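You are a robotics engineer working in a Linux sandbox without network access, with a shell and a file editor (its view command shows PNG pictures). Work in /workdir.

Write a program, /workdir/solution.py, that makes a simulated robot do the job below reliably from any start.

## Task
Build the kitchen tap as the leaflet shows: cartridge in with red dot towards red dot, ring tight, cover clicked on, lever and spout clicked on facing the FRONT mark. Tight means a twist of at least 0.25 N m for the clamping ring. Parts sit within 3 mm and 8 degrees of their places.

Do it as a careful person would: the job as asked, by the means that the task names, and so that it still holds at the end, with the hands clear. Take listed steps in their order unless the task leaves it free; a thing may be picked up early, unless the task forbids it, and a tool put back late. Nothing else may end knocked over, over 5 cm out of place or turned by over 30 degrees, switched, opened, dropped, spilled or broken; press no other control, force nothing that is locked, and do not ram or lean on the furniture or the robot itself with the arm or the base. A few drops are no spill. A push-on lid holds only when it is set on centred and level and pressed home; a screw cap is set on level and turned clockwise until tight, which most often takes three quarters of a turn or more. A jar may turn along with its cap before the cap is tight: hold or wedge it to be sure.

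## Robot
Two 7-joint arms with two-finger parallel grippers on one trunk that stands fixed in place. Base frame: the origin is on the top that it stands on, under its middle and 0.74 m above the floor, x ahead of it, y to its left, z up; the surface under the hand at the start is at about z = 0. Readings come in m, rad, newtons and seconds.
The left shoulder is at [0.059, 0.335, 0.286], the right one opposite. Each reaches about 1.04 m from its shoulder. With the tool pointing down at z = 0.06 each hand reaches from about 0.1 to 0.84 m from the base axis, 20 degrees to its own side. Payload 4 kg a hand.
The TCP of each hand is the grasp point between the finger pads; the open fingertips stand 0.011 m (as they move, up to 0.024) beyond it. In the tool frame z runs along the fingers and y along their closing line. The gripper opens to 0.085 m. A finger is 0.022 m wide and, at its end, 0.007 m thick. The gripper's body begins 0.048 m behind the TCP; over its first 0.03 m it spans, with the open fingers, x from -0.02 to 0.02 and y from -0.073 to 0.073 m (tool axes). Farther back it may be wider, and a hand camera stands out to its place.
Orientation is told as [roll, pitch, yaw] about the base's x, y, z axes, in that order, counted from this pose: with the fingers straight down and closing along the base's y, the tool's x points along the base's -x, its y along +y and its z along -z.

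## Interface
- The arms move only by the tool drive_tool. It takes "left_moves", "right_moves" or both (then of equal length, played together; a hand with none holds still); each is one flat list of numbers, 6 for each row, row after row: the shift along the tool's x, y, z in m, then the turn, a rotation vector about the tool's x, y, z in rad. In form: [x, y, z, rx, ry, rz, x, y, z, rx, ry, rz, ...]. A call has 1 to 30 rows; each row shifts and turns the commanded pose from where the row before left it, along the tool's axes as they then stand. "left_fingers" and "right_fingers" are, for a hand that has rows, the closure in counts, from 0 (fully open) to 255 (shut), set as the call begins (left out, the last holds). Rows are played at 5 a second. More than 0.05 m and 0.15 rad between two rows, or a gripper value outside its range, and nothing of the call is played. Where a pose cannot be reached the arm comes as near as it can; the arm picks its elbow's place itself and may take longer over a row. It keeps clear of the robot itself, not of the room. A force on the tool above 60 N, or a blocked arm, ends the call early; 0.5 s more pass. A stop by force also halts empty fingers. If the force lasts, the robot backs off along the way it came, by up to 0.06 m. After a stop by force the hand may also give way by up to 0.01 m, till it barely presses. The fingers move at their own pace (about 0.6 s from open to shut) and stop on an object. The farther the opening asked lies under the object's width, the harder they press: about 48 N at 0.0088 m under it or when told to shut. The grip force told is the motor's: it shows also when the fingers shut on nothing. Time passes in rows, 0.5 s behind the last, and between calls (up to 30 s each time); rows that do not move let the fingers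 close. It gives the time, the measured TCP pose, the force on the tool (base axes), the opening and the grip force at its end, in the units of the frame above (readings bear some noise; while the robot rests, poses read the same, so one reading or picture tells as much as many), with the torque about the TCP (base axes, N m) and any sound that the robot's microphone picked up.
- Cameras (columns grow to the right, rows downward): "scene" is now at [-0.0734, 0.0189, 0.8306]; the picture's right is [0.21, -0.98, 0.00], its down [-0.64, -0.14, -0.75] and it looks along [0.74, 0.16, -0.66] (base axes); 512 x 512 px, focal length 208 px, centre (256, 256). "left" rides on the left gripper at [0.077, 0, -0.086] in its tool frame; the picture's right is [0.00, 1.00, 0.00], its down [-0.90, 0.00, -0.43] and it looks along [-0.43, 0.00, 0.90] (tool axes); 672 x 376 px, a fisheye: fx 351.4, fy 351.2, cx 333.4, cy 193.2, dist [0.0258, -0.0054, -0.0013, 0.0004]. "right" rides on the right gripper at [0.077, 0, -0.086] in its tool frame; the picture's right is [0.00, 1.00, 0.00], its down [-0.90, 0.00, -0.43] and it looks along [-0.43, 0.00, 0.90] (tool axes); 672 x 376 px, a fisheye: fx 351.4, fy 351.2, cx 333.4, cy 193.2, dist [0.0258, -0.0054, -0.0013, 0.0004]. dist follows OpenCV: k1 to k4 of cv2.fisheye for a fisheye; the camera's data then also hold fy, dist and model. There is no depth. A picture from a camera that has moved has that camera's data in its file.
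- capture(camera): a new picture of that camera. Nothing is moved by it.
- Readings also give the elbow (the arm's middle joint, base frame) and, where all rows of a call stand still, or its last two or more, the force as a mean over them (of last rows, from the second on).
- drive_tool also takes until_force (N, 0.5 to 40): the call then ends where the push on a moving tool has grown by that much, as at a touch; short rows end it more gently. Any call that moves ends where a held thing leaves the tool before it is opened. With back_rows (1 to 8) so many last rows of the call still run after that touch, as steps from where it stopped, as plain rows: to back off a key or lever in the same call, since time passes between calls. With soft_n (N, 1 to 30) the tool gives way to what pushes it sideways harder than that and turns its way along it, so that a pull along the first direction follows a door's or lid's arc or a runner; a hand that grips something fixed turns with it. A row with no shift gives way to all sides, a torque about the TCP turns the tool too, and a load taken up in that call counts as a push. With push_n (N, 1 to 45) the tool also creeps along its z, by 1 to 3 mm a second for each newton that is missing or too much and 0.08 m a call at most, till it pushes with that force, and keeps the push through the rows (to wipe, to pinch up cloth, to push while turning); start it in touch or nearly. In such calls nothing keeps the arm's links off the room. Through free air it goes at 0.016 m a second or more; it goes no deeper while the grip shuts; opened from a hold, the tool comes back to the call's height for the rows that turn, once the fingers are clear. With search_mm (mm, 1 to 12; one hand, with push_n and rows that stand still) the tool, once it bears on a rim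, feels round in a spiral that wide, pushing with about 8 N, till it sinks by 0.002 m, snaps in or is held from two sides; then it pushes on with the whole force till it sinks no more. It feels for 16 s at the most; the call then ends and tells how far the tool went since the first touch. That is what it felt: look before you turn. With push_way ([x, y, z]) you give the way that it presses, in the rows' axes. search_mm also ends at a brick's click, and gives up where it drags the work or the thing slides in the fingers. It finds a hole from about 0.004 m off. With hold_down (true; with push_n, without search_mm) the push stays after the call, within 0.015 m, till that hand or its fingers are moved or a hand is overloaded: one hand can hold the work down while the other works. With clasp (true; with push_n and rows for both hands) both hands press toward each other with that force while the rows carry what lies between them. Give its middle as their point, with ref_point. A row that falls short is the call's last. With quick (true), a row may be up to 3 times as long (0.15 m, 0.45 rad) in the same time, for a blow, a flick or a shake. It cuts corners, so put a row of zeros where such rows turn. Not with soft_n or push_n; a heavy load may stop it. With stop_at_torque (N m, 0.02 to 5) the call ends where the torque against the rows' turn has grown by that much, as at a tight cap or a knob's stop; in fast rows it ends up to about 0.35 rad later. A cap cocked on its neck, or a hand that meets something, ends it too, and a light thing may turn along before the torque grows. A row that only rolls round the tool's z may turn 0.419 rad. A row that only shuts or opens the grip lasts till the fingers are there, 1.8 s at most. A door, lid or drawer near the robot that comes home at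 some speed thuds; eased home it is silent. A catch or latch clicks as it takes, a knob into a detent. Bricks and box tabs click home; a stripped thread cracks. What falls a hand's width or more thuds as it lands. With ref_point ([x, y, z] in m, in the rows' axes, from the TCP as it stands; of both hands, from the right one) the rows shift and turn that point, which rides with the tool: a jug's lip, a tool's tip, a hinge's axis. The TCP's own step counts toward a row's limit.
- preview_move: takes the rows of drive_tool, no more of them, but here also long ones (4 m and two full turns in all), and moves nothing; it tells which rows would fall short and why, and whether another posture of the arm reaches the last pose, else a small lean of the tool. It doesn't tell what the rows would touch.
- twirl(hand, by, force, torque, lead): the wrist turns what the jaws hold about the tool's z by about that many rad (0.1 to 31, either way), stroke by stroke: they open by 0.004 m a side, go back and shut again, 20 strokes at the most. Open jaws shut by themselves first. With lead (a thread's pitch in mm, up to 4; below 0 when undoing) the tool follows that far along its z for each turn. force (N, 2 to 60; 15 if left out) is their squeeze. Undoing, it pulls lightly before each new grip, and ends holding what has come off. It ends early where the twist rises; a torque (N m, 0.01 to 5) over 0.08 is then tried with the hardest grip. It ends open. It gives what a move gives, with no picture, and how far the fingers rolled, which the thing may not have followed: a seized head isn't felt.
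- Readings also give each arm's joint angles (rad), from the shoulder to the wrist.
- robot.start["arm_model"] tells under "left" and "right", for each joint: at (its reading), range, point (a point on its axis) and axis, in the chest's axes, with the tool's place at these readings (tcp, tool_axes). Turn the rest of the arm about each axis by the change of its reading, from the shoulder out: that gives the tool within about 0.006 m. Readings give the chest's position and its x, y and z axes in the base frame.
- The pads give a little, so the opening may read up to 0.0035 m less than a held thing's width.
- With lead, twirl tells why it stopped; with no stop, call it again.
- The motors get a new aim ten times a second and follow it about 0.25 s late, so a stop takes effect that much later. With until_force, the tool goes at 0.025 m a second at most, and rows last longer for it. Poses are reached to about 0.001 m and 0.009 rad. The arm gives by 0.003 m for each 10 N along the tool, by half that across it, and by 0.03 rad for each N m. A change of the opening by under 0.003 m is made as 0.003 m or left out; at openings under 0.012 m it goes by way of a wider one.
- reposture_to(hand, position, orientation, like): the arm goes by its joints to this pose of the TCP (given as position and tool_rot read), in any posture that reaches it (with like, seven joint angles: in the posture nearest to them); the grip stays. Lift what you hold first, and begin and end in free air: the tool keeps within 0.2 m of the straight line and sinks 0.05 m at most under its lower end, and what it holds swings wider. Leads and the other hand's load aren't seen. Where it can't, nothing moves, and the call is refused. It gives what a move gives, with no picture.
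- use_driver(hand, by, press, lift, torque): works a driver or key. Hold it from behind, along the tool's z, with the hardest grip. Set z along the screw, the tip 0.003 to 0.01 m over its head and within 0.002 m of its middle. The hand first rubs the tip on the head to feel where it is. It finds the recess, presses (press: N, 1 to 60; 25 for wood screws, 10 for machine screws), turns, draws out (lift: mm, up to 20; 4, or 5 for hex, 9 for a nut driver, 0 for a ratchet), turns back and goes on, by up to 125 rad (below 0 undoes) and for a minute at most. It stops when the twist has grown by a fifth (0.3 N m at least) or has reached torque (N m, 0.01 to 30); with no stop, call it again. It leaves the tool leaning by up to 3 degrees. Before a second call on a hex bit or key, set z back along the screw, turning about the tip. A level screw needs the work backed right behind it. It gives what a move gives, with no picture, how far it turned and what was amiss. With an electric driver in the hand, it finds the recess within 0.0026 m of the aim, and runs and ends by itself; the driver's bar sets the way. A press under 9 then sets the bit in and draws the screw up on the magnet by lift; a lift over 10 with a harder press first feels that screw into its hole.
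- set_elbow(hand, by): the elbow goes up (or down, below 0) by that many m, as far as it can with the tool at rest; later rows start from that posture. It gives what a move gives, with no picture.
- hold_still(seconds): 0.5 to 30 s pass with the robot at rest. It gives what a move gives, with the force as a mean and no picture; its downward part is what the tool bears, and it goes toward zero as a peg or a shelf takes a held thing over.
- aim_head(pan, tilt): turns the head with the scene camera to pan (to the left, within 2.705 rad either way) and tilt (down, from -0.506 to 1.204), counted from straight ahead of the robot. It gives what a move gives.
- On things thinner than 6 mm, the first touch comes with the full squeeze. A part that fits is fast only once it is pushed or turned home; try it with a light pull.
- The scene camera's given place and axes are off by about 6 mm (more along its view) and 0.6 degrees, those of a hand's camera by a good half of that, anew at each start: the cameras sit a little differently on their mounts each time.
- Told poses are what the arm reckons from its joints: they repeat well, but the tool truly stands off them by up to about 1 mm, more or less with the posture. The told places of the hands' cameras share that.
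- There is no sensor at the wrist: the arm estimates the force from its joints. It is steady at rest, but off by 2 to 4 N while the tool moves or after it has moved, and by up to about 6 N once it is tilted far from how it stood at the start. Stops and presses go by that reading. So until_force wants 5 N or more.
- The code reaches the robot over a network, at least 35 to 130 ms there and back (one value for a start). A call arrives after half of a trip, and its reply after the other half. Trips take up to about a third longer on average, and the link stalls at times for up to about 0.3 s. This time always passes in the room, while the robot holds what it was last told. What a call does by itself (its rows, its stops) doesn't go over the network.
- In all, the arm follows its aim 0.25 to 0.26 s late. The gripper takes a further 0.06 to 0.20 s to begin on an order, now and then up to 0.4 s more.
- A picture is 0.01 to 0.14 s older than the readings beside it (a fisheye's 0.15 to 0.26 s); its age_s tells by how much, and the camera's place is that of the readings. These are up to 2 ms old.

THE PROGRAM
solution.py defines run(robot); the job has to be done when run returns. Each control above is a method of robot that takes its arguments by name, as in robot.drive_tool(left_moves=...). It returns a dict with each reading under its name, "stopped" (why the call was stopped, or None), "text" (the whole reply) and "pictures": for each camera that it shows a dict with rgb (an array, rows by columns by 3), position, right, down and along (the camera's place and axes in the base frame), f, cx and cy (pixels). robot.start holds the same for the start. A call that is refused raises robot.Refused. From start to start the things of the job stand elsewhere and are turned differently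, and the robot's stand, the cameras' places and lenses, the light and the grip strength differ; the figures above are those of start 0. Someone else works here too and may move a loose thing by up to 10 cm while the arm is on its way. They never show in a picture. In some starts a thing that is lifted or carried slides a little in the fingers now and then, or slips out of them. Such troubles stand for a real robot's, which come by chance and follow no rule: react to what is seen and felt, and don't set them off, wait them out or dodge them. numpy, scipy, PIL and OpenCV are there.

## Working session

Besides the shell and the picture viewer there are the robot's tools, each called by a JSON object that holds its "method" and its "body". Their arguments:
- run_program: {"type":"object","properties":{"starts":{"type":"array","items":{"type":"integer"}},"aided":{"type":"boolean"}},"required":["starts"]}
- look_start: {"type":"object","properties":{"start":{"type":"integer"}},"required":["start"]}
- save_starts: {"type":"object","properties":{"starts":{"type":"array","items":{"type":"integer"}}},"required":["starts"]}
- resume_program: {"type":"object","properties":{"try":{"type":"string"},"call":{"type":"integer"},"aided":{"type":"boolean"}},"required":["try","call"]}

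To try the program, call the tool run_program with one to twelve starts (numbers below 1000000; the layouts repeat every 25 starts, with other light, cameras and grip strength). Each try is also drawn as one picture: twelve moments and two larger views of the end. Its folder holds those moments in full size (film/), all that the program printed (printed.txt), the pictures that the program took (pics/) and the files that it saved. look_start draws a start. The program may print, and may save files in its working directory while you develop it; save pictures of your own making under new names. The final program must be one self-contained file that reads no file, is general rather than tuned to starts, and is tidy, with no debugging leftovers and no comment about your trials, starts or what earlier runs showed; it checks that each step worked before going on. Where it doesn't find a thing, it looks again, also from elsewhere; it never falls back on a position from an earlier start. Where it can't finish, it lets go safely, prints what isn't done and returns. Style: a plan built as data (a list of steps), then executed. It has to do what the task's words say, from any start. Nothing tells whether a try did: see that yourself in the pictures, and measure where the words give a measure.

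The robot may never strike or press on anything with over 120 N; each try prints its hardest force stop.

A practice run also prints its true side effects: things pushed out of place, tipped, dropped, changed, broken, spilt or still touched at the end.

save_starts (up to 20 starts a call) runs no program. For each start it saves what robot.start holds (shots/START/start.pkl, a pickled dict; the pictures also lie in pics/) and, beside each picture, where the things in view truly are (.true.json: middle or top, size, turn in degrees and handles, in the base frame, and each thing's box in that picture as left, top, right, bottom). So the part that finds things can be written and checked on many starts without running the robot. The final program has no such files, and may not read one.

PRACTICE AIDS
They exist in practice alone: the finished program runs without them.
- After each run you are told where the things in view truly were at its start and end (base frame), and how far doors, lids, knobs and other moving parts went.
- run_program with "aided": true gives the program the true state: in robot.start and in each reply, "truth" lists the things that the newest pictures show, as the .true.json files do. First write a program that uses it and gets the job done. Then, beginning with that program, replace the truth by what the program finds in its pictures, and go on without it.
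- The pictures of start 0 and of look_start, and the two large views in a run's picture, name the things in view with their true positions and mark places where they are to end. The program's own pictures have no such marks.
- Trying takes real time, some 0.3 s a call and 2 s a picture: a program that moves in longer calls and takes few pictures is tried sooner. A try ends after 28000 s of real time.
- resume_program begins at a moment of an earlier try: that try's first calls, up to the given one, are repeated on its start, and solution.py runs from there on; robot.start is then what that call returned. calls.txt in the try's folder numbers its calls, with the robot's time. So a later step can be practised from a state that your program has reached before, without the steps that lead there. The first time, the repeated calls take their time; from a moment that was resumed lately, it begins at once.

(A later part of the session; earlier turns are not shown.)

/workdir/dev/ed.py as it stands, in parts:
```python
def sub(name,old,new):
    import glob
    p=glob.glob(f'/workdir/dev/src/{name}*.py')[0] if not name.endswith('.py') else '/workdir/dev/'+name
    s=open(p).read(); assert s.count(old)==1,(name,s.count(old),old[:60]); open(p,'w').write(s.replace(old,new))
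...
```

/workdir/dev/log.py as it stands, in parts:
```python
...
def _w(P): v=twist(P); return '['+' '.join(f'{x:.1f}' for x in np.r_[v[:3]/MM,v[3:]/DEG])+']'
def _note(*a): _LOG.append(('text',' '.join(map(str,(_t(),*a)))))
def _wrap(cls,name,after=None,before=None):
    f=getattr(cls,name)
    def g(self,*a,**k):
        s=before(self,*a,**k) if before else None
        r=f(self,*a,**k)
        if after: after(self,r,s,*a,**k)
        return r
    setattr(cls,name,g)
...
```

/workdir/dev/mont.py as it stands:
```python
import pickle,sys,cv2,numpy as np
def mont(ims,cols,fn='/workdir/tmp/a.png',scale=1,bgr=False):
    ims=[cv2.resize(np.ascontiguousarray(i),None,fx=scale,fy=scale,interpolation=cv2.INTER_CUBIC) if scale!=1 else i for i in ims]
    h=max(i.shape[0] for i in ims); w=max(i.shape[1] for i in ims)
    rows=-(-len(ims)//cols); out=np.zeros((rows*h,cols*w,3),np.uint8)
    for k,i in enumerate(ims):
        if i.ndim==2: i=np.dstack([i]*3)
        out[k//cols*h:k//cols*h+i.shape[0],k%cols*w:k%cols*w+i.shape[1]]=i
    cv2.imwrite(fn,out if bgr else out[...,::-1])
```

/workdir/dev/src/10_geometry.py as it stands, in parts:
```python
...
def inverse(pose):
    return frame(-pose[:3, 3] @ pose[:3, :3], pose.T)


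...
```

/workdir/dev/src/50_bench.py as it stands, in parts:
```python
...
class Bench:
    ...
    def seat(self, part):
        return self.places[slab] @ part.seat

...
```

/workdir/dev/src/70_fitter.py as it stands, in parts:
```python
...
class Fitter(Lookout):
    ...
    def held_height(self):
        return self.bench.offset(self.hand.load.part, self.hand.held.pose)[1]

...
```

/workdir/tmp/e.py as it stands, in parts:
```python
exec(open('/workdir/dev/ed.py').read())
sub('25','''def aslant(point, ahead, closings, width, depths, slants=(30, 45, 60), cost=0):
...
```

```bash
cd /workdir; cat dev/log.py dev/build.sh dev/lib.py dev/ed.py; ps aux | grep dry
```

```text
# ---- dev logging
import pickle, time, traceback
_LOG=[]; _F=[None]; _T0=time.process_time(); _AID=[False]; _TRUE={}
_NAMES={'cartridge':'tap cartridge','clamping ring':'clamping ring','cover':'tap cover','lever':'tap lever','spout':'tap spout','slab':'tap slab'}
def _t(): return f"[{_F[0].link.readings['t']:.0f}s c{_F[0].link.calls}]"
def _p(P): return f"({P[0,3]*1e3:.1f},{P[1,3]*1e3:.1f},{P[2,3]*1e3:.1f}) y{heading(P)/DEG:.1f} t{tilt(P)/DEG:.1f}"
def _w(P): v=twist(P); return '['+' '.join(f'{x:.1f}' for x in np.r_[v[:3]/MM,v[3:]/DEG])+']'
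def _note(*a): _LOG.append(('text',' '.join(map(str,(_t(),*a)))))
def _wrap(cls,name,after=None,before=None):
    f=getattr(cls,name)
    def g(self,*a,**k):
        s=before(self,*a,**k) if before else None
        r=f(self,*a,**k)
        if after: after(self,r,s,*a,**k)
        return r
    setattr(cls,name,g)
Link.calls=0
def _call(self,r,s,control,**k):
    self.calls+=1
    if r['stopped'] or 'heard' in r['text']: _note('  !',control,str(r['stopped'])[:110],[l for l in r['text'].splitlines() if 'heard' in l])
_wrap(Link,'call',_call)
def _picture(self,camera):
    r=self.robot.capture(camera=camera); self.calls+=1
    for x in r.get('truth') or []: _TRUE[x['name']]=x
    return r['pictures'][camera]
Link.picture=_picture
def _look(self,v,s):
    h=self.hand
    _LOG.append(('view',dict(call=self.link.calls,side=h.side,pic=v.picture,tool=h.pose,gap=h.gap,mount=h.camera.mount.copy(),balance=h.camera.balance.copy(),
        load=h.load and (h.load.part.name,h.load.hold.copy()),places={t.name:self.bench.body(t).pose for t in self.bench.places},truth=dict(_TRUE),by=traceback.extract_stack()[-4].name+'/'+traceback.extract_stack()[-3].name)))
_wrap(Lookout,'look',_look)
_wrap(Bench,'candidates',lambda self,r,s,thing,views,*a:_note('cand',thing.name,f'{time.process_time()-s:.1f}s',*[f'{sp:.2f} {_p(b.pose)}' for sp,b in r[:2]]),lambda *a:time.process_time())
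_wrap(Lookout,'learn_camera',lambda self,r,s:_note('camera',self.hand.side,_w(self.hand.camera.mount),'slab',_p(self.bench.places[slab])))
_wrap(Fitter,'take',lambda self,r,s,part,holds:_note('took',part.name,self.hand.side,f'gap {self.hand.gap*1e3:.1f} lean {tilt(self.hand.pose@TOOL_DOWN)/DEG:.0f} hover-fit',_w(inverse(s)@self.bench.places[part]),len(holds),'holds'),lambda self,part,holds:self.bench.places[part])
def _hold(self,r,s,view):
    h=self.hand; _note('hold',_w(h.load.hold@inverse(s)),f'support {self.bench.sight([view],h.load.part).support(h.held):.2f}')
_wrap(Fitter,'check_hold',_hold,lambda self,view:self.hand.load.hold)
_wrap(Fitter,'aim',lambda self,r,s:_note('  seat',_w(inverse(s)@self.bench.seat(self.hand.load.part)),f'h {self.held_height()*1e3:.1f}'),lambda self:self.bench.seat(self.hand.load.part))
def _bear(self,r,s,force,seconds=1,**k):
    f=_F[0]; off=_w(inverse(f.bench.seat(self.load.part))@self.held.pose) if self.load else f'tips {(self.pose[2,3]-finger_reach(self.gap))*1e3:.1f}'
    _note('  bear',force,*k,self.reading('ft_force'),off)
_wrap(Hand,'bear_down',_bear)
_wrap(Fitter,'insert',lambda self,r,s,part:_note('entered',part.name,_w(inverse(self.bench.seat(part))@self.hand.held.pose),self.hand.reading('ft_force')))
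_wrap(Lookout,'examine',lambda self,r,s,part,guess:r and apart(self.bench.seat(part),self.bench.places[part])[0]<.05 and _note('seen',part.name,_w(inverse(self.bench.seat(part))@self.bench.places[part])))
_wrap(Fitter,'turn_over',None,lambda self,part:print(_t(),'turn over',part.name,_p(self.bench.places[part])))
_wrap(Fitter,'recover',None,lambda self,s:s and (print(_t()),_note('SETBACK',s)))
_wrap(Fitter,'__init__',lambda self,r,s,robot:_F.__setitem__(0,self))
_run=run
def run(robot):
    try: _run(robot)
    finally:
        print(_t(),f'cpu {time.process_time()-_T0:.0f}s')
        open('log.txt','w').write('\n'.join(x for k,x in _LOG if k=='text')+'\n')
        pickle.dump([x for k,x in _LOG if k=='view'],open('views.pkl','wb'))
#!/bin/bash
# build.sh [extra dev files...] -> /workdir/solution.py
cd /workdir/dev; cat src/*.py "$@" > /workdir/solution.py; python -c "import ast;ast.parse(open('/workdir/solution.py').read())"
import sys,glob,pickle,json,time; sys.path.insert(0,'/workdir/dev')
for _f in sorted(glob.glob('/workdir/dev/src/*.py')): exec(compile(open(_f).read(),_f,'exec'))
from mont import mont
np.set_printoptions(precision=2,suppress=True,linewidth=170)
def overlay(view,bodies,centre=None,half=60,scale=4,others=True,spacing=3):
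    im=np.asarray(view.picture['rgb'])
    if centre is None: x0=y0=0; crop=im
    else:
        u=view.project(np.asarray(centre,float)); x0=int(np.clip(u[0]-half,0,im.shape[1]-2*half)); y0=int(np.clip(u[1]-half,0,im.shape[0]-2*half)); crop=im[y0:y0+2*half,x0:x0+2*half]
    out=cv2.resize(np.ascontiguousarray(crop),None,fx=scale,fy=scale,interpolation=cv2.INTER_CUBIC)
    for k,b in enumerate(bodies):
        L=Sight([view],[o for o in bodies if o is not b] if others else []).outline(view,b,spacing)
        for p in view.project(L[:,:3]):
            cv2.circle(out,(int(((p[0]-x0+.5)*scale-.5)*16),int(((p[1]-y0+.5)*scale-.5)*16)),int(16*max(.6,scale/4)),[(0,255,0),(255,0,255),(0,255,255),(255,0,0)][k%4],-1,cv2.LINE_AA,4)
    return out
def tpose(t,name):
    x=t[name]; c=np.array(x['centre']); a=x['yaw']*DEG; P=shift(c)@turn(Z,a)
    off={'tap slab':(0,0,-.047),'tap cartridge':(0,0,-.0335),'clamping ring':(0,0,-.007),'tap cover':(0,0,-.009),'tap lever':(0,.0385,-.0115),'tap spout':(0,.062,-.072)}.get(name)
    if off is None: off=(0,0,-c[2])
    if name in('tap spout','tap lever'): P=P@turn(X,x['tilt']*DEG)
    return P@shift(off)
def pstr(P): 
    return f"({P[0,3]*1e3:.1f},{P[1,3]*1e3:.1f},{P[2,3]*1e3:.1f}) yaw {heading(P)/DEG:.1f} tilt {tilt(P)/DEG:.1f}"
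def layout(n): return {x['name']:x for x in json.load(open(f'/workdir/shots/{n%25}/pics/000_scene.true.json'))['things']}
def load17(n,h):
    S=pickle.load(open(f'/workdir/runs/017_start{n}/shots.pkl','rb')); m,b,P=pickle.load(open('/workdir/tmp/cal17.pkl','rb'))[n,h]
    cam=Camera(m,b,True); V={}
    for s in S:
        if s['cam']==h: V.setdefault(s['tag'],[]).append(View(s['pic'],cam,[gripper(s['gap']).at(s['tool'])]))
    return V,P
NAMES={'cartridge':'tap cartridge','clamping ring':'clamping ring','cover':'tap cover','lever':'tap lever','spout':'tap spout','slab':'tap slab'}
THING={t.name:t for t in PARTS+[slab,leaflet]+BOARDS}
def run_dir(r): return sorted(glob.glob(f'/workdir/runs/{r}*'))[0]
def views_of(r):
    out=pickle.load(open(run_dir(r)+'/views.pkl','rb'))
    for d in out: d['view']=View(d['pic'],Camera(d['mount'],d['balance'],True),[gripper(d['gap']).at(d['tool'])])
    return out
def bench_of(d):
    b=Bench(); b.places={THING[k]:v for k,v in d['places'].items()}; return b
def w6(P): v=twist(P); return '['+' '.join(f'{x:5.1f}' for x in np.r_[v[:3]/MM,v[3:]/DEG])+']'
def tagged(r):
    out={}; tag='stock'
    for d in pickle.load(open(run_dir(r)+'/views.pkl','rb')):
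        if 'tag' in d: tag=d['tag']; continue
        d['view']=View(d['pic'],Camera(d['mount'],d['balance'],True),[gripper(d['gap']).at(d['tool'])]); out.setdefault(tag,[]).append(d)
    return out
def sub(name,old,new):
    import glob
    p=glob.glob(f'/workdir/dev/src/{name}*.py')[0] if not name.endswith('.py') else '/workdir/dev/'+name
    s=open(p).read(); assert s.count(old)==1,(name,s.count(old),old[:60]); open(p,'w').write(s.replace(old,new))
def block(name,first,nxt,new):
    import glob
    p=glob.glob(f'/workdir/dev/src/{name}*.py')[0]; s=open(p).read(); assert s.count(first)==1,(first,s.count(first))
    a=s.index(first); b=s.index(nxt,a+1) if nxt else len(s); open(p,'w').write(s[:a]+new+s[b:])
agent     4398  0.0  0.0   4320  2632 ?        S    03:56   0:00 grep dry
```

```bash
cd /workdir; python - <<'E'
exec(open('/workdir/dev/ed.py').read())
sub('log.py',"""_wrap(Fitter,'aim',lambda self,r,s:_note('  seat',_w(inverse(s)@self.bench.seat(self.hand.load.part)),f'h {self.held_height()*1e3:.1f}'),lambda self:self.bench.seat(self.hand.load.part))""",
"""_wrap(Fitter,'aim',lambda self,r,s,**k:_note('  seat',_w(inverse(s)@self.bench.seat(self.hand.load.part)),f'h {self.held_height()*1e3:.1f}'),lambda self,**k:self.bench.seat(self.hand.load.part))
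_wrap(Fitter,'remeasure_hold',lambda self,r,s,view:_note('remeasured',_w(self.hand.load.hold@inverse(s))),lambda self,view:self.hand.load.hold)
_wrap(Lookout,'side_view',lambda self,r,s:_note('side view',r is not None))""")
E
dev/build.sh log.py; cat dev/dry.py
```

```text
# offline stand-in: kinematics + oracle vision, to test planning.  usage: dry.py layouts [drop part] [seeds]
exec(open('/workdir/dev/lib.py').read())
import traceback,copy
np.seterr(all='ignore')
def true_world(n):
    t=layout(n); W={}
    W[slab]=shift(t['tap slab']['centre'][:2],0)@turn(Z,t['tap slab']['yaw']*DEG)
    for b in BOARDS: W[b]=shift(t[b.name]['centre'][:2],0)@turn(Z,t[b.name]['yaw']*DEG)
    x=t['tap leaflet']; W[leaflet]=shift(x['centre'][:2],0)@turn(Z,x['yaw']*DEG)@shift(0,.0005,0)
    for p in PARTS: W[p]=tpose(t,NAMES[p.name])
    W[spout]=W[spout_board]@spout.holder
    x=t['tap cartridge']
    if x['tilt']>10:
        W[cartridge]=pickle.load(open('/workdir/tmp/lying.pkl','rb'))[n%25]
    return W
class Fake:
    class Refused(Exception): pass
    def __init__(s,n,drop=None,seed=0):
        s.start=pickle.load(open(f'/workdir/shots/{n}/start.pkl','rb')); s.r=dict(s.start); s.W=true_world(n); s.held={}; s.calls=0; s.warn=[]
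        s.arm={k:Arm(s.start,k) for k in('left','right')}; s.drop=drop; s.rng=np.random.default_rng(seed); s.fast=set(); s.dropped=None
    def pose(s,h): return frame(s.r[h+'_position'],Rotation.from_euler('xyz',s.r[h+'_tool_rot']).as_matrix())@TOOL_DOWN
    def put(s,h,P,q):
        s.r[h+'_position']=P[:3,3].copy(); s.r[h+'_tool_rot']=Rotation.from_matrix((P@TOOL_DOWN)[:3,:3]).as_euler('xyz'); s.r[h+'_joint angles']=np.array(q)
        if h in s.held: s.W[s.held[h][0]]=P@s.held[h][1]
    def reply(s,stopped=None,text=''):
        s.calls+=1; s.r=dict(s.r,stopped=stopped,text=text,t=s.r['t']+3); return s.r
    def bodies(s,*wo): return {t:t.shape.at(P) for t,P in s.W.items() if t not in wo}
    def check(s,h,P,what):
        part=s.held.get(h,(None,))[0]; pts=carry(P,np.vstack([finger_points(round(s.r[h+'_finger_gap']+.002,4),.01),WRIST.skin(.03)]))
        for t,b in list(s.bodies(part).items())+[(None,TABLE)]:
            d=b.nearness(pts,.003).min()
            if d<-.0007 and not(t in PARTS and t.clicks and d>-.004): s.note(f'HIT hand {what} {t and t.name} {d*1e3:.0f}')
            if part is not None:
                d=b.nearness(part.shape.at(P@s.held[h][1]).skin(.006),.003).min()
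                near=apart(P@s.held[h][1],s.W[slab]@part.seat@np.eye(4))[0]<.04 or t is part.board
                if d<-.003 and not near: s.note(f'HIT {part.name} {what} {t and t.name} {d*1e3:.0f}')
    def note(s,x):
        x+=' in '+'/'.join([f.name for f in traceback.extract_stack() if f.filename.endswith(('60_lookout.py','70_fitter.py'))][-2:])
        if x not in s.warn: s.warn.append(x)
    def reposture_to(s,hand,position,orientation,like):
        P=frame(position,Rotation.from_euler('xyz',orientation).as_matrix())@TOOL_DOWN
        for T in s.arm[hand].forward(np.linspace(s.r[hand+'_joint angles'],like,8))[0][1:-1]: s.check(hand,T,'reposture')
        s.put(hand,P,like); s.check(hand,P,'reposture')
        if hand in s.held and s.held[hand][0] is s.drop: s.fall(hand)
        return s.reply()
    def fall(s,h):
        part,_=s.held.pop(h); s.drop=None; s.r[h+'_finger_gap']=0.; a=s.W[part][:3,3]; b=true_world_cache[part][:3,3]
        for _ in range(1000):
            up=part.ups[s.rng.integers(len(part.ups))]
            if (part is lever or part is spout) and up[2]==1 or part.is_round and up[0]==1 and s.rng.random()<.8: continue
            f=s.rng.random(); xy=(a*f+b*(1-f))[:2]+s.rng.normal(0,.04,2)
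            for floor in(0,BOARD_TOP,SLAB_TOP):
                P=laid(part,up,np.r_[xy,floor],s.rng.random()*6.28); sk=part.shape.at(P).skin(.004); O=[TABLE,*s.bodies(part).values()]
                if clearance(sk,O)>-.0008 and clearance(np.r_[part.shape.at(P).middle[:2],floor][None],O)<.0015:
                    s.W[part]=P; s.dropped=f'{part.name} up{np.round(up,1)} {pstr(P)}'; return
    def drive_tool(s,left_moves=None,right_moves=None,left_fingers=None,right_fingers=None,push_n=None,**k):
        h='left' if left_moves else 'right'; rows=np.reshape(left_moves or right_moves,(-1,6)); f=left_fingers if left_moves else right_fingers
        P=s.pose(h); A=s.arm[h]; q=np.array(s.r[h+'_joint angles']); text=''
        if f is not None:
            gap=.085*(1-f/255)
            if h in s.held and gap>s.r[h+'_finger_gap']+.002:
                part,_=s.held.pop(h)
                if part is lever and tilt(s.W[part])<.1 and s.W[part][2,3]<.016:
                    s.W[part]=laid(part,part.ups[1],np.r_[part.shape.at(s.W[part]).middle[:2],BOARD_TOP],heading(s.W[part]))
            elif gap<s.r[h+'_finger_gap']:
                for part in PARTS:
                    L=carry(inverse(P),part.shape.at(s.W[part]).skin(.002)); tip=finger_reach(.03)
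                    L=L[(abs(L[:,0])<.011)&(L[:,2]<tip)&(L[:,2]>tip-.037)&(abs(L[:,1])<s.r[h+'_finger_gap']/2)]
                    if len(L) and np.ptp(L[:,1])>gap and part not in s.fast: gap=np.ptp(L[:,1]); s.held[h]=(part,inverse(P)@s.W[part]); break
            s.r[h+'_finger_gap']=gap
        for row in rows:
            if not row.any(): continue
            P0=P; P=P@untwist(row); goal=A.forward(q[None])[0][0]@untwist(row)
            for _ in range(3):
                F=A.forward(np.vstack([q,q+np.eye(7)*1e-4]))[0]; J=np.array([twist(inverse(F[0])@G) for G in F[1:]]).T/1e-4
                q=q+np.linalg.pinv(J,1e-3)@twist(inverse(F[0])@goal)
            if (q<A.low).any() or (q>A.high).any(): s.note(f'LIMIT {h} joint {np.flatnonzero((q<A.low)|(q>A.high))+1}')
            s.put(h,P,q); s.check(h,P,'slide')
        s.r[h+'_ft_force']=np.array([0,0,push_n or 0.])
        if push_n and push_n>15:
            for part in PARTS:
                seat=s.W[slab]@part.seat; off=(inverse(seat)@s.W[part])[:3,3]
                if part not in s.fast and np.hypot(*off[:2])<.002 and off[2]<part.entry:
                    if h in s.held: s.put(h,shift(0,0,-off[2])@P,q)
                    else: s.W[part]=shift(0,0,-off[2])@s.W[part]
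                    if part.clicks: text='heard: snap'; s.fast.add(part)
                    elif push_n>25: s.fast.add(part)
        return s.reply(text=text)
    def twirl(s,**k): s.W[ring]=s.W[slab]@ring.seat; s.fast.add(ring); return s.reply('torque asked for')
    def hold_still(s,**k): return s.reply()
    def aim_head(s,**k): return s.reply()
    def capture(s,camera):
        p=dict(s.start['pictures'][camera]); p['rgb']=np.zeros((8,8,3))
        if camera!='scene': p['position']=carry(s.pose(camera),(.077,0,-.086))
        return {'pictures':{camera:p}}
R=[None]
def truth_for(body):
    if body.known is BOARD.known: return min((R[0].W[b] for b in BOARDS),key=lambda P:apart(P,body.pose)[0])
    for t,P in R[0].W.items():
        if t.shape.known is body.known: return P
def _fit(self,body,give,pivot=None,reaches=None):
    P=truth_for(body)
    t=[t for t in R[0].W if t.shape.known is body.known]
    if t and t[0].is_round: P=min((P@turn(Z,a) for a in [heading(inverse(P)@body.pose)]),key=lambda Q:apart(Q,body.pose)[1])
    return body.at(P) if apart(P,body.pose)[0]<.012 else body
def _support(self,body):
    if body.known is PEGS.known: return float(apart(body.pose,R[0].W[spout_board])[0]<.01)
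    return .5*(apart(truth_for(body),body.pose)[0]<.002)
def _cand(self,thing,views,centre,half,cell=0):
    Ps=[R[0].W[b] for b in BOARDS] if thing is any_board else [R[0].W[thing]]
    Ps=sorted(Ps,key=lambda P:np.linalg.norm(P[:2,3]-centre[:2]))
    return [(.5,thing.shape.at(P)) for P in Ps if np.abs(thing.shape.at(P).middle-centre)[:2].max()<half]
Sight.fit=_fit; Sight.support=_support; Bench.candidates=_cand; calibrate=lambda *a:True; balance_colours=lambda *a:None
_aim=Fitter.aim
def aim(self,in_doubt=False):
    _aim(self,in_doubt or (SIDE and self.held_height()<.05))
Fitter.aim=aim
_side=Lookout.side_view
def side(self):
    h=self.hand; v=_side(self); _took.append('side:'+('none' if v is None else f'{np.degrees(np.arcsin(abs(unit((v.eye-h.held.middle)*(1,1,0))@h.pose[:3,0]))):.0f}')); return v
Lookout.side_view=side
import os; SIDE=bool(os.environ.get('SIDE'))
FULL=list(PLAN); PRE=[]
_ts=Fitter.take_stock
def ts(self):
    _ts(self)
    for p in PRE: self.bench.places[p]=self.bench.seat(p); self.bench.fitted.append(p)
Fitter.take_stock=ts
_took=[]
_take=Fitter.take
def take(self,part,holds): _take(self,part,holds); _took.append(f'{part.name[:3]}:{self.hand.side[0]}{tilt(self.hand.pose@TOOL_DOWN)/DEG:.0f}')
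Fitter.take=take
def dry(n,drop=None,seed=0):
    global true_world_cache
    R[0]=f=Fake(n,drop,seed+100*n); true_world_cache=dict(f.W); _took.clear(); t=time.process_time(); out=[]
    globals()['print']=lambda *a:out.append(' '.join(map(str,a)))
    try:
        if drop is not None:
            k=PARTS.index(drop); PLAN[:]=FULL[k:k+1]
            for p in PARTS[:k]: f.W[p]=f.W[slab]@p.seat; f.fast.add(p)
            PRE[:]=PARTS[:k]; f.fast|=set(PARTS[k+1:])
        run(f)
    except Exception: out.append(traceback.format_exc())
    del globals()['print']
    bad=[o for o in out if not o.startswith('Done')]; bad=[f'{o} x{bad.count(o)}' for o in dict.fromkeys(bad) if not o.startswith('NOT')]+[o for o in bad if o.startswith('NOT')][:1]
    print(n,seed,'OK ' if len(f.fast)==5 else 'FAIL',f'{f.calls}c {time.process_time()-t:.0f}s',' '.join(_took),f.dropped or '',*['\n     '+b for b in bad+f.warn],flush=True)
if __name__=='__main__':
    for n in eval(sys.argv[1]):
        for seed in range(int(sys.argv[3]) if len(sys.argv)>3 else 1): dry(n,eval(sys.argv[2]) if len(sys.argv)>2 else None,seed)
```

{"method": "run_program", "body": {"starts": [51,52,59,55], "aided": true}}

```text
start 51: the program ran to its end; ended at 1568 s after 608 calls; force stops 0; side effects: none; picture: runs/022_start51/film.png
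truly, at the start (base frame, m): tap slab middle [0.462, 0.017, 0.047], turned -58.0 degrees; tap cartridge middle [0.277, -0.245, 0.052], turned 41.0 degrees; clamping ring middle [0.34, -0.19, 0.016], turned 41.0 degrees; tap cover middle [0.237, -0.162, 0.018], turned -54.0 degrees; tap lever middle [0.582, 0.171, 0.029], turned 42.0 degrees; tap spout middle [0.656, 0.223, 0.08], turned 42.0 degrees; tap leaflet middle [0.339, 0.255, 0.133], turned 43.0 degrees; valve parts board middle [0.272, -0.176, 0.009], turned 41.0 degrees; spout parts board middle [0.626, 0.189, 0.018], turned 42.0 degrees
truly, at the end (base frame, m): tap slab middle [0.462, 0.017, 0.047], turned -58.0 degrees; tap cartridge middle [0.506, -0.017, 0.088], turned -58.0 degrees; tap cover middle [0.506, -0.017, 0.095], turned -18.0 degrees; tap lever middle [0.474, -0.038, 0.121], turned -57.0 degrees; tap spout middle [0.639, 0.225, 0.022], turned -83.0 degrees; tap leaflet middle [0.339, 0.255, 0.133], turned 43.0 degrees
Done: cartridge in, red dot towards red dot
Done: clamping ring tight
Done: cover clicked on
Done: lever clicked on, facing FRONT
Setback: it is not clear how the spout sits in the hand
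[836s c382]
Setback: the spout is nowhere to be seen
[1251s c517]
Setback: the spout is nowhere to be seen
NOT done: spout clicked in, facing FRONT
[1568s c608] cpu 343s

start 52: the program ran to its end; ended at 2014 s after 928 calls; force stops 0; side effects: none; picture: runs/022_start52/film.png
truly, at the start (base frame, m): tap slab middle [0.492, -0.009, 0.047], turned 36.0 degrees; tap cartridge middle [0.277, -0.248, 0.052], turned 41.0 degrees; clamping ring middle [0.34, -0.193, 0.016], turned 41.0 degrees; tap cover middle [0.254, -0.143, 0.018], turned 61.0 degrees; tap lever middle [0.615, 0.189, 0.029], turned 50.0 degrees; tap spout middle [0.681, 0.251, 0.08], turned 50.0 degrees; tap leaflet middle [0.315, 0.225, 0.133], turned 44.0 degrees; spout parts board middle [0.656, 0.213, 0.018], turned 50.0 degrees; valve parts board middle [0.272, -0.179, 0.009], turned 41.0 degrees
truly, at the end (base frame, m): tap slab middle [0.519, -0.001, 0.047], turned 23.0 degrees; tap cartridge middle [0.558, 0.038, 0.088], turned 24.0 degrees; tap cover middle [0.559, 0.038, 0.095], turned 25.0 degrees; tap lever middle [0.574, 0.003, 0.121], turned 24.0 degrees; tap spout middle [0.681, 0.251, 0.081], turned 50.0 degrees; tap leaflet middle [0.315, 0.225, 0.133], turned 44.0 degrees
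Done: cartridge in, red dot towards red dot
Setback: the clamping ring is not tight yet
[511s c221]
Done: clamping ring tight
Done: cover clicked on
Done: lever clicked on, facing FRONT
Setback: it is not clear how the spout sits in the hand
[966s c448]
Setback: it is not clear how the spout sits in the hand
[1079s c499]
Setback: it is not clear how the spout sits in the hand
[1192s c550]
Setback: it is not clear how the spout sits in the hand
[1304s c601]
Setback: it is not clear how the spout sits in the hand
[1416s c652]
Setback: it is not clear how the spout sits in the hand
[1529s c703]
Setback: it is not clear how the spout sits in the hand
[1642s c754]
Setback: it is not clear how the spout sits in the hand
[1754s c805]
Setback: it is not clear how the spout sits in the hand
[1866s c856]
Setback: it is not clear how the spout sits in the hand
NOT done: spout clicked in, facing FRONT
[2014s c928] cpu 272s

start 59: the program ran to its end; ended at 1862 s after 823 calls; force stops 0; side effects: none; picture: runs/022_start59/film.png
truly, at the start (base frame, m): tap slab middle [0.523, -0.01, 0.047], turned 132.0 degrees; tap cartridge middle [0.292, -0.234, 0.052], turned 52.0 degrees; clamping ring middle [0.345, -0.168, 0.016], turned 52.0 degrees; tap cover middle [0.251, -0.129, 0.018], turned -47.0 degrees; tap lever middle [0.624, 0.208, 0.029], turned 40.0 degrees; tap spout middle [0.7, 0.258, 0.08], turned 40.0 degrees; tap leaflet middle [0.299, 0.237, 0.133], turned 46.0 degrees; valve parts board middle [0.275, -0.167, 0.009], turned 52.0 degrees; spout parts board middle [0.669, 0.225, 0.018], turned 40.0 degrees
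truly, at the end (base frame, m): tap slab middle [0.523, -0.009, 0.047], turned 132.0 degrees; tap cartridge middle [0.474, 0.016, 0.087], turned 133.0 degrees; tap cover middle [0.474, 0.016, 0.095], turned -96.0 degrees; tap lever middle [0.502, 0.043, 0.121], turned 133.0 degrees; tap spout middle [0.7, 0.257, 0.081], turned 40.0 degrees; tap leaflet middle [0.299, 0.237, 0.133], turned 46.0 degrees
Done: cartridge in, red dot towards red dot
Done: clamping ring tight
Done: cover clicked on
Done: lever clicked on, facing FRONT
Setback: it is not clear how the spout sits in the hand
[822s c381]
Setback: it is not clear how the spout sits in the hand
[932s c428]
Setback: it is not clear how the spout sits in the hand
[1044s c475]
Setback: it is not clear how the spout sits in the hand
[1156s c522]
Setback: it is not clear how the spout sits in the hand
[1267s c569]
Setback: it is not clear how the spout sits in the hand
[1378s c616]
Setback: it is not clear how the spout sits in the hand
[1489s c663]
Setback: it is not clear how the spout sits in the hand
[1600s c710]
Setback: it is not clear how the spout sits in the hand
[1710s c757]
Setback: it is not clear how the spout sits in the hand
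NOT done: spout clicked in, facing FRONT
[1862s c823] cpu 247s

start 55: the program ran to its end; ended at 1723 s after 711 calls; force stops 1, the hardest at 60 N; side effects: none; picture: runs/022_start55/film.png
truly, at the start (base frame, m): tap slab middle [0.469, 0.031, 0.047], turned -50.0 degrees; tap cartridge middle [0.285, -0.221, 0.052], turned 42.0 degrees; clamping ring middle [0.347, -0.165, 0.016], turned 42.0 degrees; tap cover middle [0.269, -0.126, 0.018], turned -14.0 degrees; tap lever middle [0.617, 0.186, 0.029], turned 52.0 degrees; tap spout middle [0.682, 0.25, 0.08], turned 52.0 degrees; tap leaflet middle [0.314, 0.246, 0.133], turned 46.0 degrees; valve parts board middle [0.279, -0.152, 0.009], turned 42.0 degrees; spout parts board middle [0.658, 0.212, 0.018], turned 52.0 degrees
truly, at the end (base frame, m): tap slab middle [0.5, 0.016, 0.047], turned -46.0 degrees; tap cartridge middle [0.55, -0.008, 0.088], turned -46.0 degrees; tap cover middle [0.55, -0.007, 0.095], turned -61.0 degrees; tap lever middle [0.522, -0.034, 0.121], turned -48.0 degrees; tap spout middle [0.684, 0.248, 0.086], turned 52.0 degrees; tap leaflet middle [0.314, 0.246, 0.133], turned 46.0 degrees
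Done: cartridge in, red dot towards red dot
Setback: the clamping ring slipped out of the fingers
[346s c153]
Setback: the clamping ring is not tight yet
[588s c260]
Done: clamping ring tight
Done: cover clicked on
Done: lever clicked on, facing FRONT
Setback: it is not clear how the spout sits in the hand
[1049s c494]
Setback: it is not clear how the spout sits in the hand
[1151s c541]
Setback: the spout is nowhere to be seen
[1456s c640]
Setback: the spout is nowhere to be seen
NOT done: spout clicked in, facing FRONT
[1723s c711] cpu 320s
```

```bash
cd /workdir; cat runs/022_start52/log.txt | cut -c1-190 | head -150
```

```text
[28s c7] cand leaflet 2.5s 0.51 (313.9,244.9,-0.0) y44.0 t0.5 0.38 (349.7,279.3,-0.4) y44.2 t0.6
[28s c7] cand slab 1.3s 0.41 (495.3,8.0,0.0) y36.3 t0.0 0.40 (495.6,8.1,-0.1) y36.4 t0.0
[28s c7] cand board 0.6s 0.53 (272.7,-162.2,0.2) y41.7 t0.1 0.51 (658.9,235.4,0.3) y50.2 t0.1
[67s c25] cand slab 4.4s 0.62 (492.5,-10.3,0.0) y36.3 t0.2
[67s c25] camera left [0.8 3.5 4.1 -0.2 -0.3 0.1] slab (492.3,-10.5,0.3) y36.3 t0.2
[96s c35] cand board 3.6s 0.52 (656.3,211.7,-0.5) y50.2 t0.1 0.22 (690.1,206.0,-0.5) y140.6 t0.1
[139s c54] cand slab 3.9s 0.57 (490.4,-9.7,0.1) y36.3 t0.1
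[139s c54] camera right [-2.2 1.5 4.6 -0.2 -0.2 -0.1] slab (490.4,-9.9,0.1) y36.3 t0.3
[167s c64] cand board 3.7s 0.54 (270.3,-179.6,0.2) y41.4 t0.6
[167s c64] cand cartridge 8.4s 0.40 (275.3,-248.9,19.2) y41.0 t0.1
[167s c64] cand clamping ring 4.4s 0.63 (337.8,-193.2,10.2) y0.0 t0.7
[167s c64] cand cover 4.8s 0.58 (252.3,-144.2,10.4) y0.0 t1.0 0.29 (249.4,25.2,31.4) y-46.2 t85.7
[167s c64] cand lever 11.7s 0.42 (586.3,214.5,17.8) y50.6 t4.1 0.27 (487.1,300.9,53.5) y-44.6 t91.4
[167s c64] cand spout 8.0s 0.58 (631.1,291.7,9.2) y50.2 t3.0
[209s c70] cand cartridge 4.7s 0.43 (275.6,-248.9,18.5) y40.5 t0.3
[233s c86] took cartridge right gap 10.1 lean 0 hover-fit [-0.0 -0.1 0.0 0.2 -0.0 -0.0] 8 holds
[243s c92] hold [-0.3 0.4 0.0 0.1 0.0 -0.0] support 0.53
[243s c92]   seat [-0.5 0.1 -0.2 0.0 0.1 0.0] h 60.2
[255s c103] hold [-0.2 0.2 0.1 0.1 0.0 -0.0] support 0.53
[255s c103]   seat [0.0 -0.3 0.1 0.0 0.1 -0.0] h 41.8
[270s c114]   ! drive_tool stopped in row 5 (right hand): it sank and bears again, or is held from two sides; the commanded pose is now t []
[270s c114]   bear 10 search_mm [ 0.3 -0.8 -0.8] [0.9 0.2 27.7 -0.5 -0.2 0.3]
[272s c115]   bear 2 [-0.2 -1.5  3.4] [0.9 0.2 27.7 -0.5 -0.2 0.3]
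[273s c117] hold [-0.2 -0.1 0.0 0.0 0.0 -0.0] support 0.49
[273s c117] entered cartridge [0.7 0.2 27.6 -0.5 -0.1 0.3] [ 0.1 -1.2  3.4]
[276s c118]   bear 12 soft_n [ 0.5 -0.9  7.9] [0.6 0.3 23.9 -0.7 0.4 0.2]
[278s c119]   bear 20 soft_n [-0.9 -2.8  9.2] [0.3 -0.1 4.6 -0.8 0.4 0.0]
[280s c120]   bear 27 soft_n [-1.9 -3.7 26.2] [0.7 -0.2 0.1 -0.5 0.2 0.3]
[282s c121]   bear 1 [2.9 1.2 1.7] [-0.2 -0.2 0.1 -0.5 0.6 0.6]
[300s c130] cand cartridge 6.4s 0.45 (520.4,36.9,54.2) y36.4 t0.9
[300s c130] seen cartridge [-0.3 -0.3 0.2 -0.3 0.6 0.1]
[322s c136] cand clamping ring 2.4s 0.53 (338.5,-193.1,9.7) y-0.1 t0.7
[343s c152] took clamping ring right gap 46.0 lean 1 hover-fit [0.3 0.2 -0.2 0.2 0.1 0.0] 12 holds
[354s c158] hold [0.1 0.2 -0.1 0.0 -0.2 -0.0] support 0.36
[354s c158]   seat [-0.3 -0.5 0.1 0.1 -0.1 -0.0] h 60.0
[366s c169] hold [-0.1 -0.0 -0.1 0.0 -0.0 0.0] support 0.40
[366s c169]   seat [0.0 -0.2 -0.1 0.0 -0.1 0.0] h 15.3
[380s c180]   bear 2 [-0.2  0.8  1.2] [0.8 0.2 5.1 0.2 0.2 0.1]
[381s c182] hold [0.1 -0.0 0.0 0.1 0.0 0.0] support 0.43
[381s c182] entered clamping ring [0.9 0.4 5.1 0.2 0.2 0.1] [-0.2  0.5  1. ]
[383s c183]   bear 6 soft_n [-1.2 -1.7  5.8] [0.9 0.4 5.1 0.2 0.2 -0.3]
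[385s c184]   bear 1 [ 0.3 -0.5  0.4] [0.9 0.4 5.1 0.2 0.2 -0.3]
[489s c203]   ! twirl the grip shut on nothing []
[501s c212]   ! twirl the jaws are shut, and hold nothing []
[511s c221]   ! twirl the jaws are shut, and hold nothing []
[511s c221] SETBACK the clamping ring is not tight yet
[532s c230] cand clamping ring 2.9s
[555s c239] cand slab 4.2s 0.48 (516.4,-1.0,0.0) y23.5 t0.4
[555s c239] cand clamping ring 4.9s 0.36 (556.5,38.4,87.4) y23.5 t0.6
[579s c245] cand clamping ring 2.3s 0.42 (556.7,38.6,87.0) y23.4 t1.1
[579s c245] seen clamping ring [0.0 -0.2 1.0 0.9 -1.0 -0.1]
[593s c254] took clamping ring right gap 45.6 lean 1 hover-fit [0.5 -0.2 0.5 0.1 -0.1 -0.0] 12 holds
[596s c256]   bear 6 soft_n [ 1.8 -2.2  5.2] [0.6 -0.5 1.5 -0.2 -0.5 -0.1]
[597s c257]   bear 1 [ 3.8 -1.2  1.7] [0.6 -0.5 1.5 -0.1 -0.4 -0.1]
[624s c267]   ! twirl the twist at the wrist rose to the torque asked for []
[638s c275] cand clamping ring 2.3s 0.41 (557.1,38.5,86.3) y23.5 t1.0
[638s c275] seen clamping ring [0.1 -0.3 0.3 0.7 -1.0 -0.0]
[656s c281] cand cover 2.8s 0.40 (252.3,-144.3,9.5) y0.0 t0.5
[679s c297] took cover right gap 51.7 lean 0 hover-fit [-0.1 0.4 -0.1 -0.1 -0.1 0.0] 12 holds
[690s c303] hold [-0.7 0.4 0.2 -0.0 -0.1 -0.0] support 0.46
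[690s c303]   seat [-0.3 -0.5 -0.1 0.0 0.1 -0.0] h 59.9
[703s c314] hold [0.3 -0.2 0.2 0.0 -0.0 0.0] support 0.48
[703s c314]   seat [0.2 0.2 -0.1 -0.1 0.0 -0.0] h 17.7
[717s c325]   bear 2 [ 0.7 -1.1  3.7] [0.1 0.2 1.8 0.0 0.0 0.0]
[718s c327] hold [-0.1 -0.1 0.0 0.0 0.0 0.0] support 0.40
[718s c327] entered cover [0.1 0.2 1.7 0.1 -0.0 0.0] [ 0.8 -1.   4.2]
[728s c333]   bear 12 soft_n [-1.5 -2.5 11.9] tips 104.4
[730s c334]   ! drive_tool None ['heard: snap']
[730s c334]   bear 20 soft_n [-0.5 -3.2 19.1] tips 103.3
[732s c335]   bear 1 [ 0.  -0.1  0.7] tips 103.8
[751s c343] cand cover 3.5s 0.59 (556.4,38.6,85.8) y23.4 t1.4 0.32 (613.3,39.6,62.3) y23.7 t88.3
[751s c343] seen cover [-0.3 -0.0 -0.2 0.5 1.2 -0.1]
[780s c353] cand lever 6.3s 0.47 (585.5,213.2,18.1) y49.9 t1.4 0.21 (565.7,230.9,17.8) y49.1 t0.5
[807s c369] took lever left gap 26.0 lean 2 hover-fit [0.1 -0.2 0.1 0.3 0.0 0.6] 4 holds
[812s c373] hold [-0.0 0.0 0.0 0.0 0.0 0.4] support 0.44
[812s c373]   seat [1.1 -1.8 -0.0 -0.0 -0.0 -0.0] h 59.9
[824s c384] hold [0.2 0.3 0.1 0.0 0.0 -0.0] support 0.45
[824s c384]   seat [0.4 -0.1 -0.3 0.0 -0.0 -0.0] h 21.7
[838s c395]   bear 2 [ 2.  -0.1  0.8] [-0.1 0.0 1.7 0.0 -0.1 0.1]
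[839s c397] hold [-0.2 -0.3 0.0 0.0 0.0 0.1] support 0.56
[839s c397] entered lever [-0.3 -0.1 1.6 0.0 -0.2 0.0] [ 2.3 -0.1  0.8]
[853s c403]   bear 12 soft_n [-3.9  1.4 12.2] tips 132.5
[855s c404]   bear 20 soft_n [-2.5  0.6 19.8] tips 132.4
[857s c405]   bear 27 soft_n [-3.   0.1 26.5] tips 132.3
[859s c406]   bear 33 soft_n [-2.8  0.2 33.3] tips 132.1
[861s c407]   ! drive_tool None ['heard: snap']
[861s c407]   bear 39 soft_n [-2.   0.4 38.2] tips 131.3
[864s c408]   bear 1 [-1.  -0.1  1. ] tips 131.4
[882s c416] cand lever 6.9s 0.58 (559.0,37.1,109.5) y23.5 t1.2 0.31 (516.2,-9.8,35.7) y18.6 t15.7
[882s c416] seen lever [-0.1 -0.8 0.3 -0.6 -1.0 -0.0]
[907s c422] cand spout 4.1s 0.48 (630.5,292.4,9.4) y50.2 t2.9
[935s c438] took spout left gap 20.8 lean 3 hover-fit [-0.5 0.1 0.0 0.1 0.3 -0.1] 12 holds
[944s c444] hold [0.1 0.4 0.0 -0.0 0.0 -0.0] support 0.13
[966s c448] side view True
[966s c448] SETBACK it is not clear how the spout sits in the hand
[973s c449]   bear 1 [-0.5  0.2 -0.7] [0.3 1.1 60.6 0.3 -0.1 0.1]
[982s c455] hold [0.0 -0.2 0.0 0.1 0.0 0.0] support 0.13
[1018s c473] cand spout 4.3s 0.48 (631.0,292.7,11.0) y50.7 t3.4
[1047s c489] took spout left gap 20.8 lean 3 hover-fit [-1.0 -0.5 -0.2 -0.0 0.5 -0.1] 12 holds
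[1056s c495] hold [-0.3 0.4 0.0 0.1 0.0 -0.0] support 0.14
[1079s c499] side view True
[1079s c499] SETBACK it is not clear how the spout sits in the hand
[1086s c500]   bear 1 [-0.5 -0.8 -1.5] [0.1 0.2 58.6 0.1 0.2 0.0]
[1094s c506] hold [0.3 -0.5 0.0 0.1 0.0 0.0] support 0.14
[1132s c524] cand spout 4.4s 0.47 (631.8,292.3,10.9) y49.8 t3.2
[1160s c540] took spout left gap 20.8 lean 3 hover-fit [-1.1 -0.1 -0.1 0.0 0.6 -0.1] 12 holds
[1169s c546] hold [0.3 0.0 0.1 0.0 0.1 -0.0] support 0.14
[1192s c550] side view True
[1192s c550] SETBACK it is not clear how the spout sits in the hand
[1198s c551]   bear 1 [-0.4 -0.1 -1.5] [0.4 0.5 60.0 0.1 0.0 -0.0]
[1207s c557] hold [-0.2 -0.2 0.0 0.0 0.0 -0.0] support 0.14
[1244s c575] cand spout 4.3s 0.49 (631.2,291.6,9.9) y49.8 t2.9
[1272s c591] took spout left gap 20.8 lean 4 hover-fit [-0.6 0.0 -0.0 0.1 0.4 -0.0] 12 holds
[1281s c597] hold [0.0 0.3 0.0 0.0 -0.0 -0.0] support 0.13
[1304s c601] side view True
[1304s c601] SETBACK it is not clear how the spout sits in the hand
[1311s c602]   bear 1 [-1.1  0.2 -1.1] [0.2 0.4 59.9 0.2 0.1 -0.1]
[1320s c608] hold [-0.1 -0.5 0.0 0.1 0.0 0.0] support 0.15
[1356s c626] cand spout 4.3s 0.46 (631.5,291.4,9.5) y50.9 t2.8
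[1384s c642] took spout left gap 20.8 lean 3 hover-fit [-0.4 0.1 -0.1 0.1 0.2 -0.0] 12 holds
[1393s c648] hold [-0.3 0.6 0.0 -0.0 0.0 0.0] support 0.14
[1416s c652] side view True
[1416s c652] SETBACK it is not clear how the spout sits in the hand
[1423s c653]   bear 1 [ 0.4 -0.5 -0.7] [0.1 -0.5 59.6 -0.1 0.0 0.2]
[1431s c659] hold [0.5 -0.5 0.0 0.1 0.0 -0.0] support 0.15
[1468s c677] cand spout 4.4s 0.48 (631.3,291.8,12.6) y50.4 t3.5
[1497s c693] took spout left gap 20.8 lean 4 hover-fit [-1.1 -0.2 -0.1 -0.0 0.7 -0.2] 12 holds
[1506s c699] hold [-0.1 0.4 0.0 0.0 0.0 -0.0] support 0.14
[1529s c703] side view True
[1529s c703] SETBACK it is not clear how the spout sits in the hand
[1535s c704]   bear 1 [-1.1  0.7 -2.3] [0.1 0.2 58.5 0.1 -0.0 0.2]
[1544s c710] hold [-0.1 0.0 0.0 0.1 0.0 -0.0] support 0.13
[1582s c728] cand spout 4.2s 0.50 (631.8,289.7,9.3) y49.8 t2.5
[1610s c744] took spout left gap 20.8 lean 3 hover-fit [-0.7 0.6 0.0 0.1 0.3 0.1] 12 holds
[1619s c750] hold [-0.2 0.1 0.0 0.0 0.0 -0.0] support 0.14
[1642s c754] side view True
[1642s c754] SETBACK it is not clear how the spout sits in the hand
[1649s c755]   bear 1 [-0.4 -0.5 -2. ] [0.1 0.2 59.4 -0.1 0.1 -0.0]
[1657s c761] hold [-0.1 -0.2 0.0 0.1 0.0 0.0] support 0.14
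[1695s c779] cand spout 3.6s 0.48 (631.1,292.2,11.9) y50.8 t3.2
[1722s c795] took spout left gap 20.8 lean 3 hover-fit [-1.1 -0.3 -0.0 0.0 0.5 -0.0] 12 holds
[1731s c801] hold [-0.1 0.3 0.0 0.1 0.0 -0.0] support 0.14
[1754s c805] side view True
[1754s c805] SETBACK it is not clear how the spout sits in the hand
[1761s c806]   bear 1 [-0.9  0.9 -1.7] [0.4 -0.0 59.6 -0.1 0.2 0.1]
[1770s c812] hold [0.5 -0.6 0.0 0.1 0.0 0.0] support 0.15
[1807s c830] cand spout 4.2s 0.50 (631.7,292.0,12.3) y50.6 t3.1
[1834s c846] took spout left gap 20.8 lean 3 hover-fit [-1.0 0.1 -0.0 0.0 0.5 0.0] 12 holds
[1843s c852] hold [-0.1 0.2 0.1 0.0 0.0 -0.0] support 0.13
[1866s c856] side view True
```

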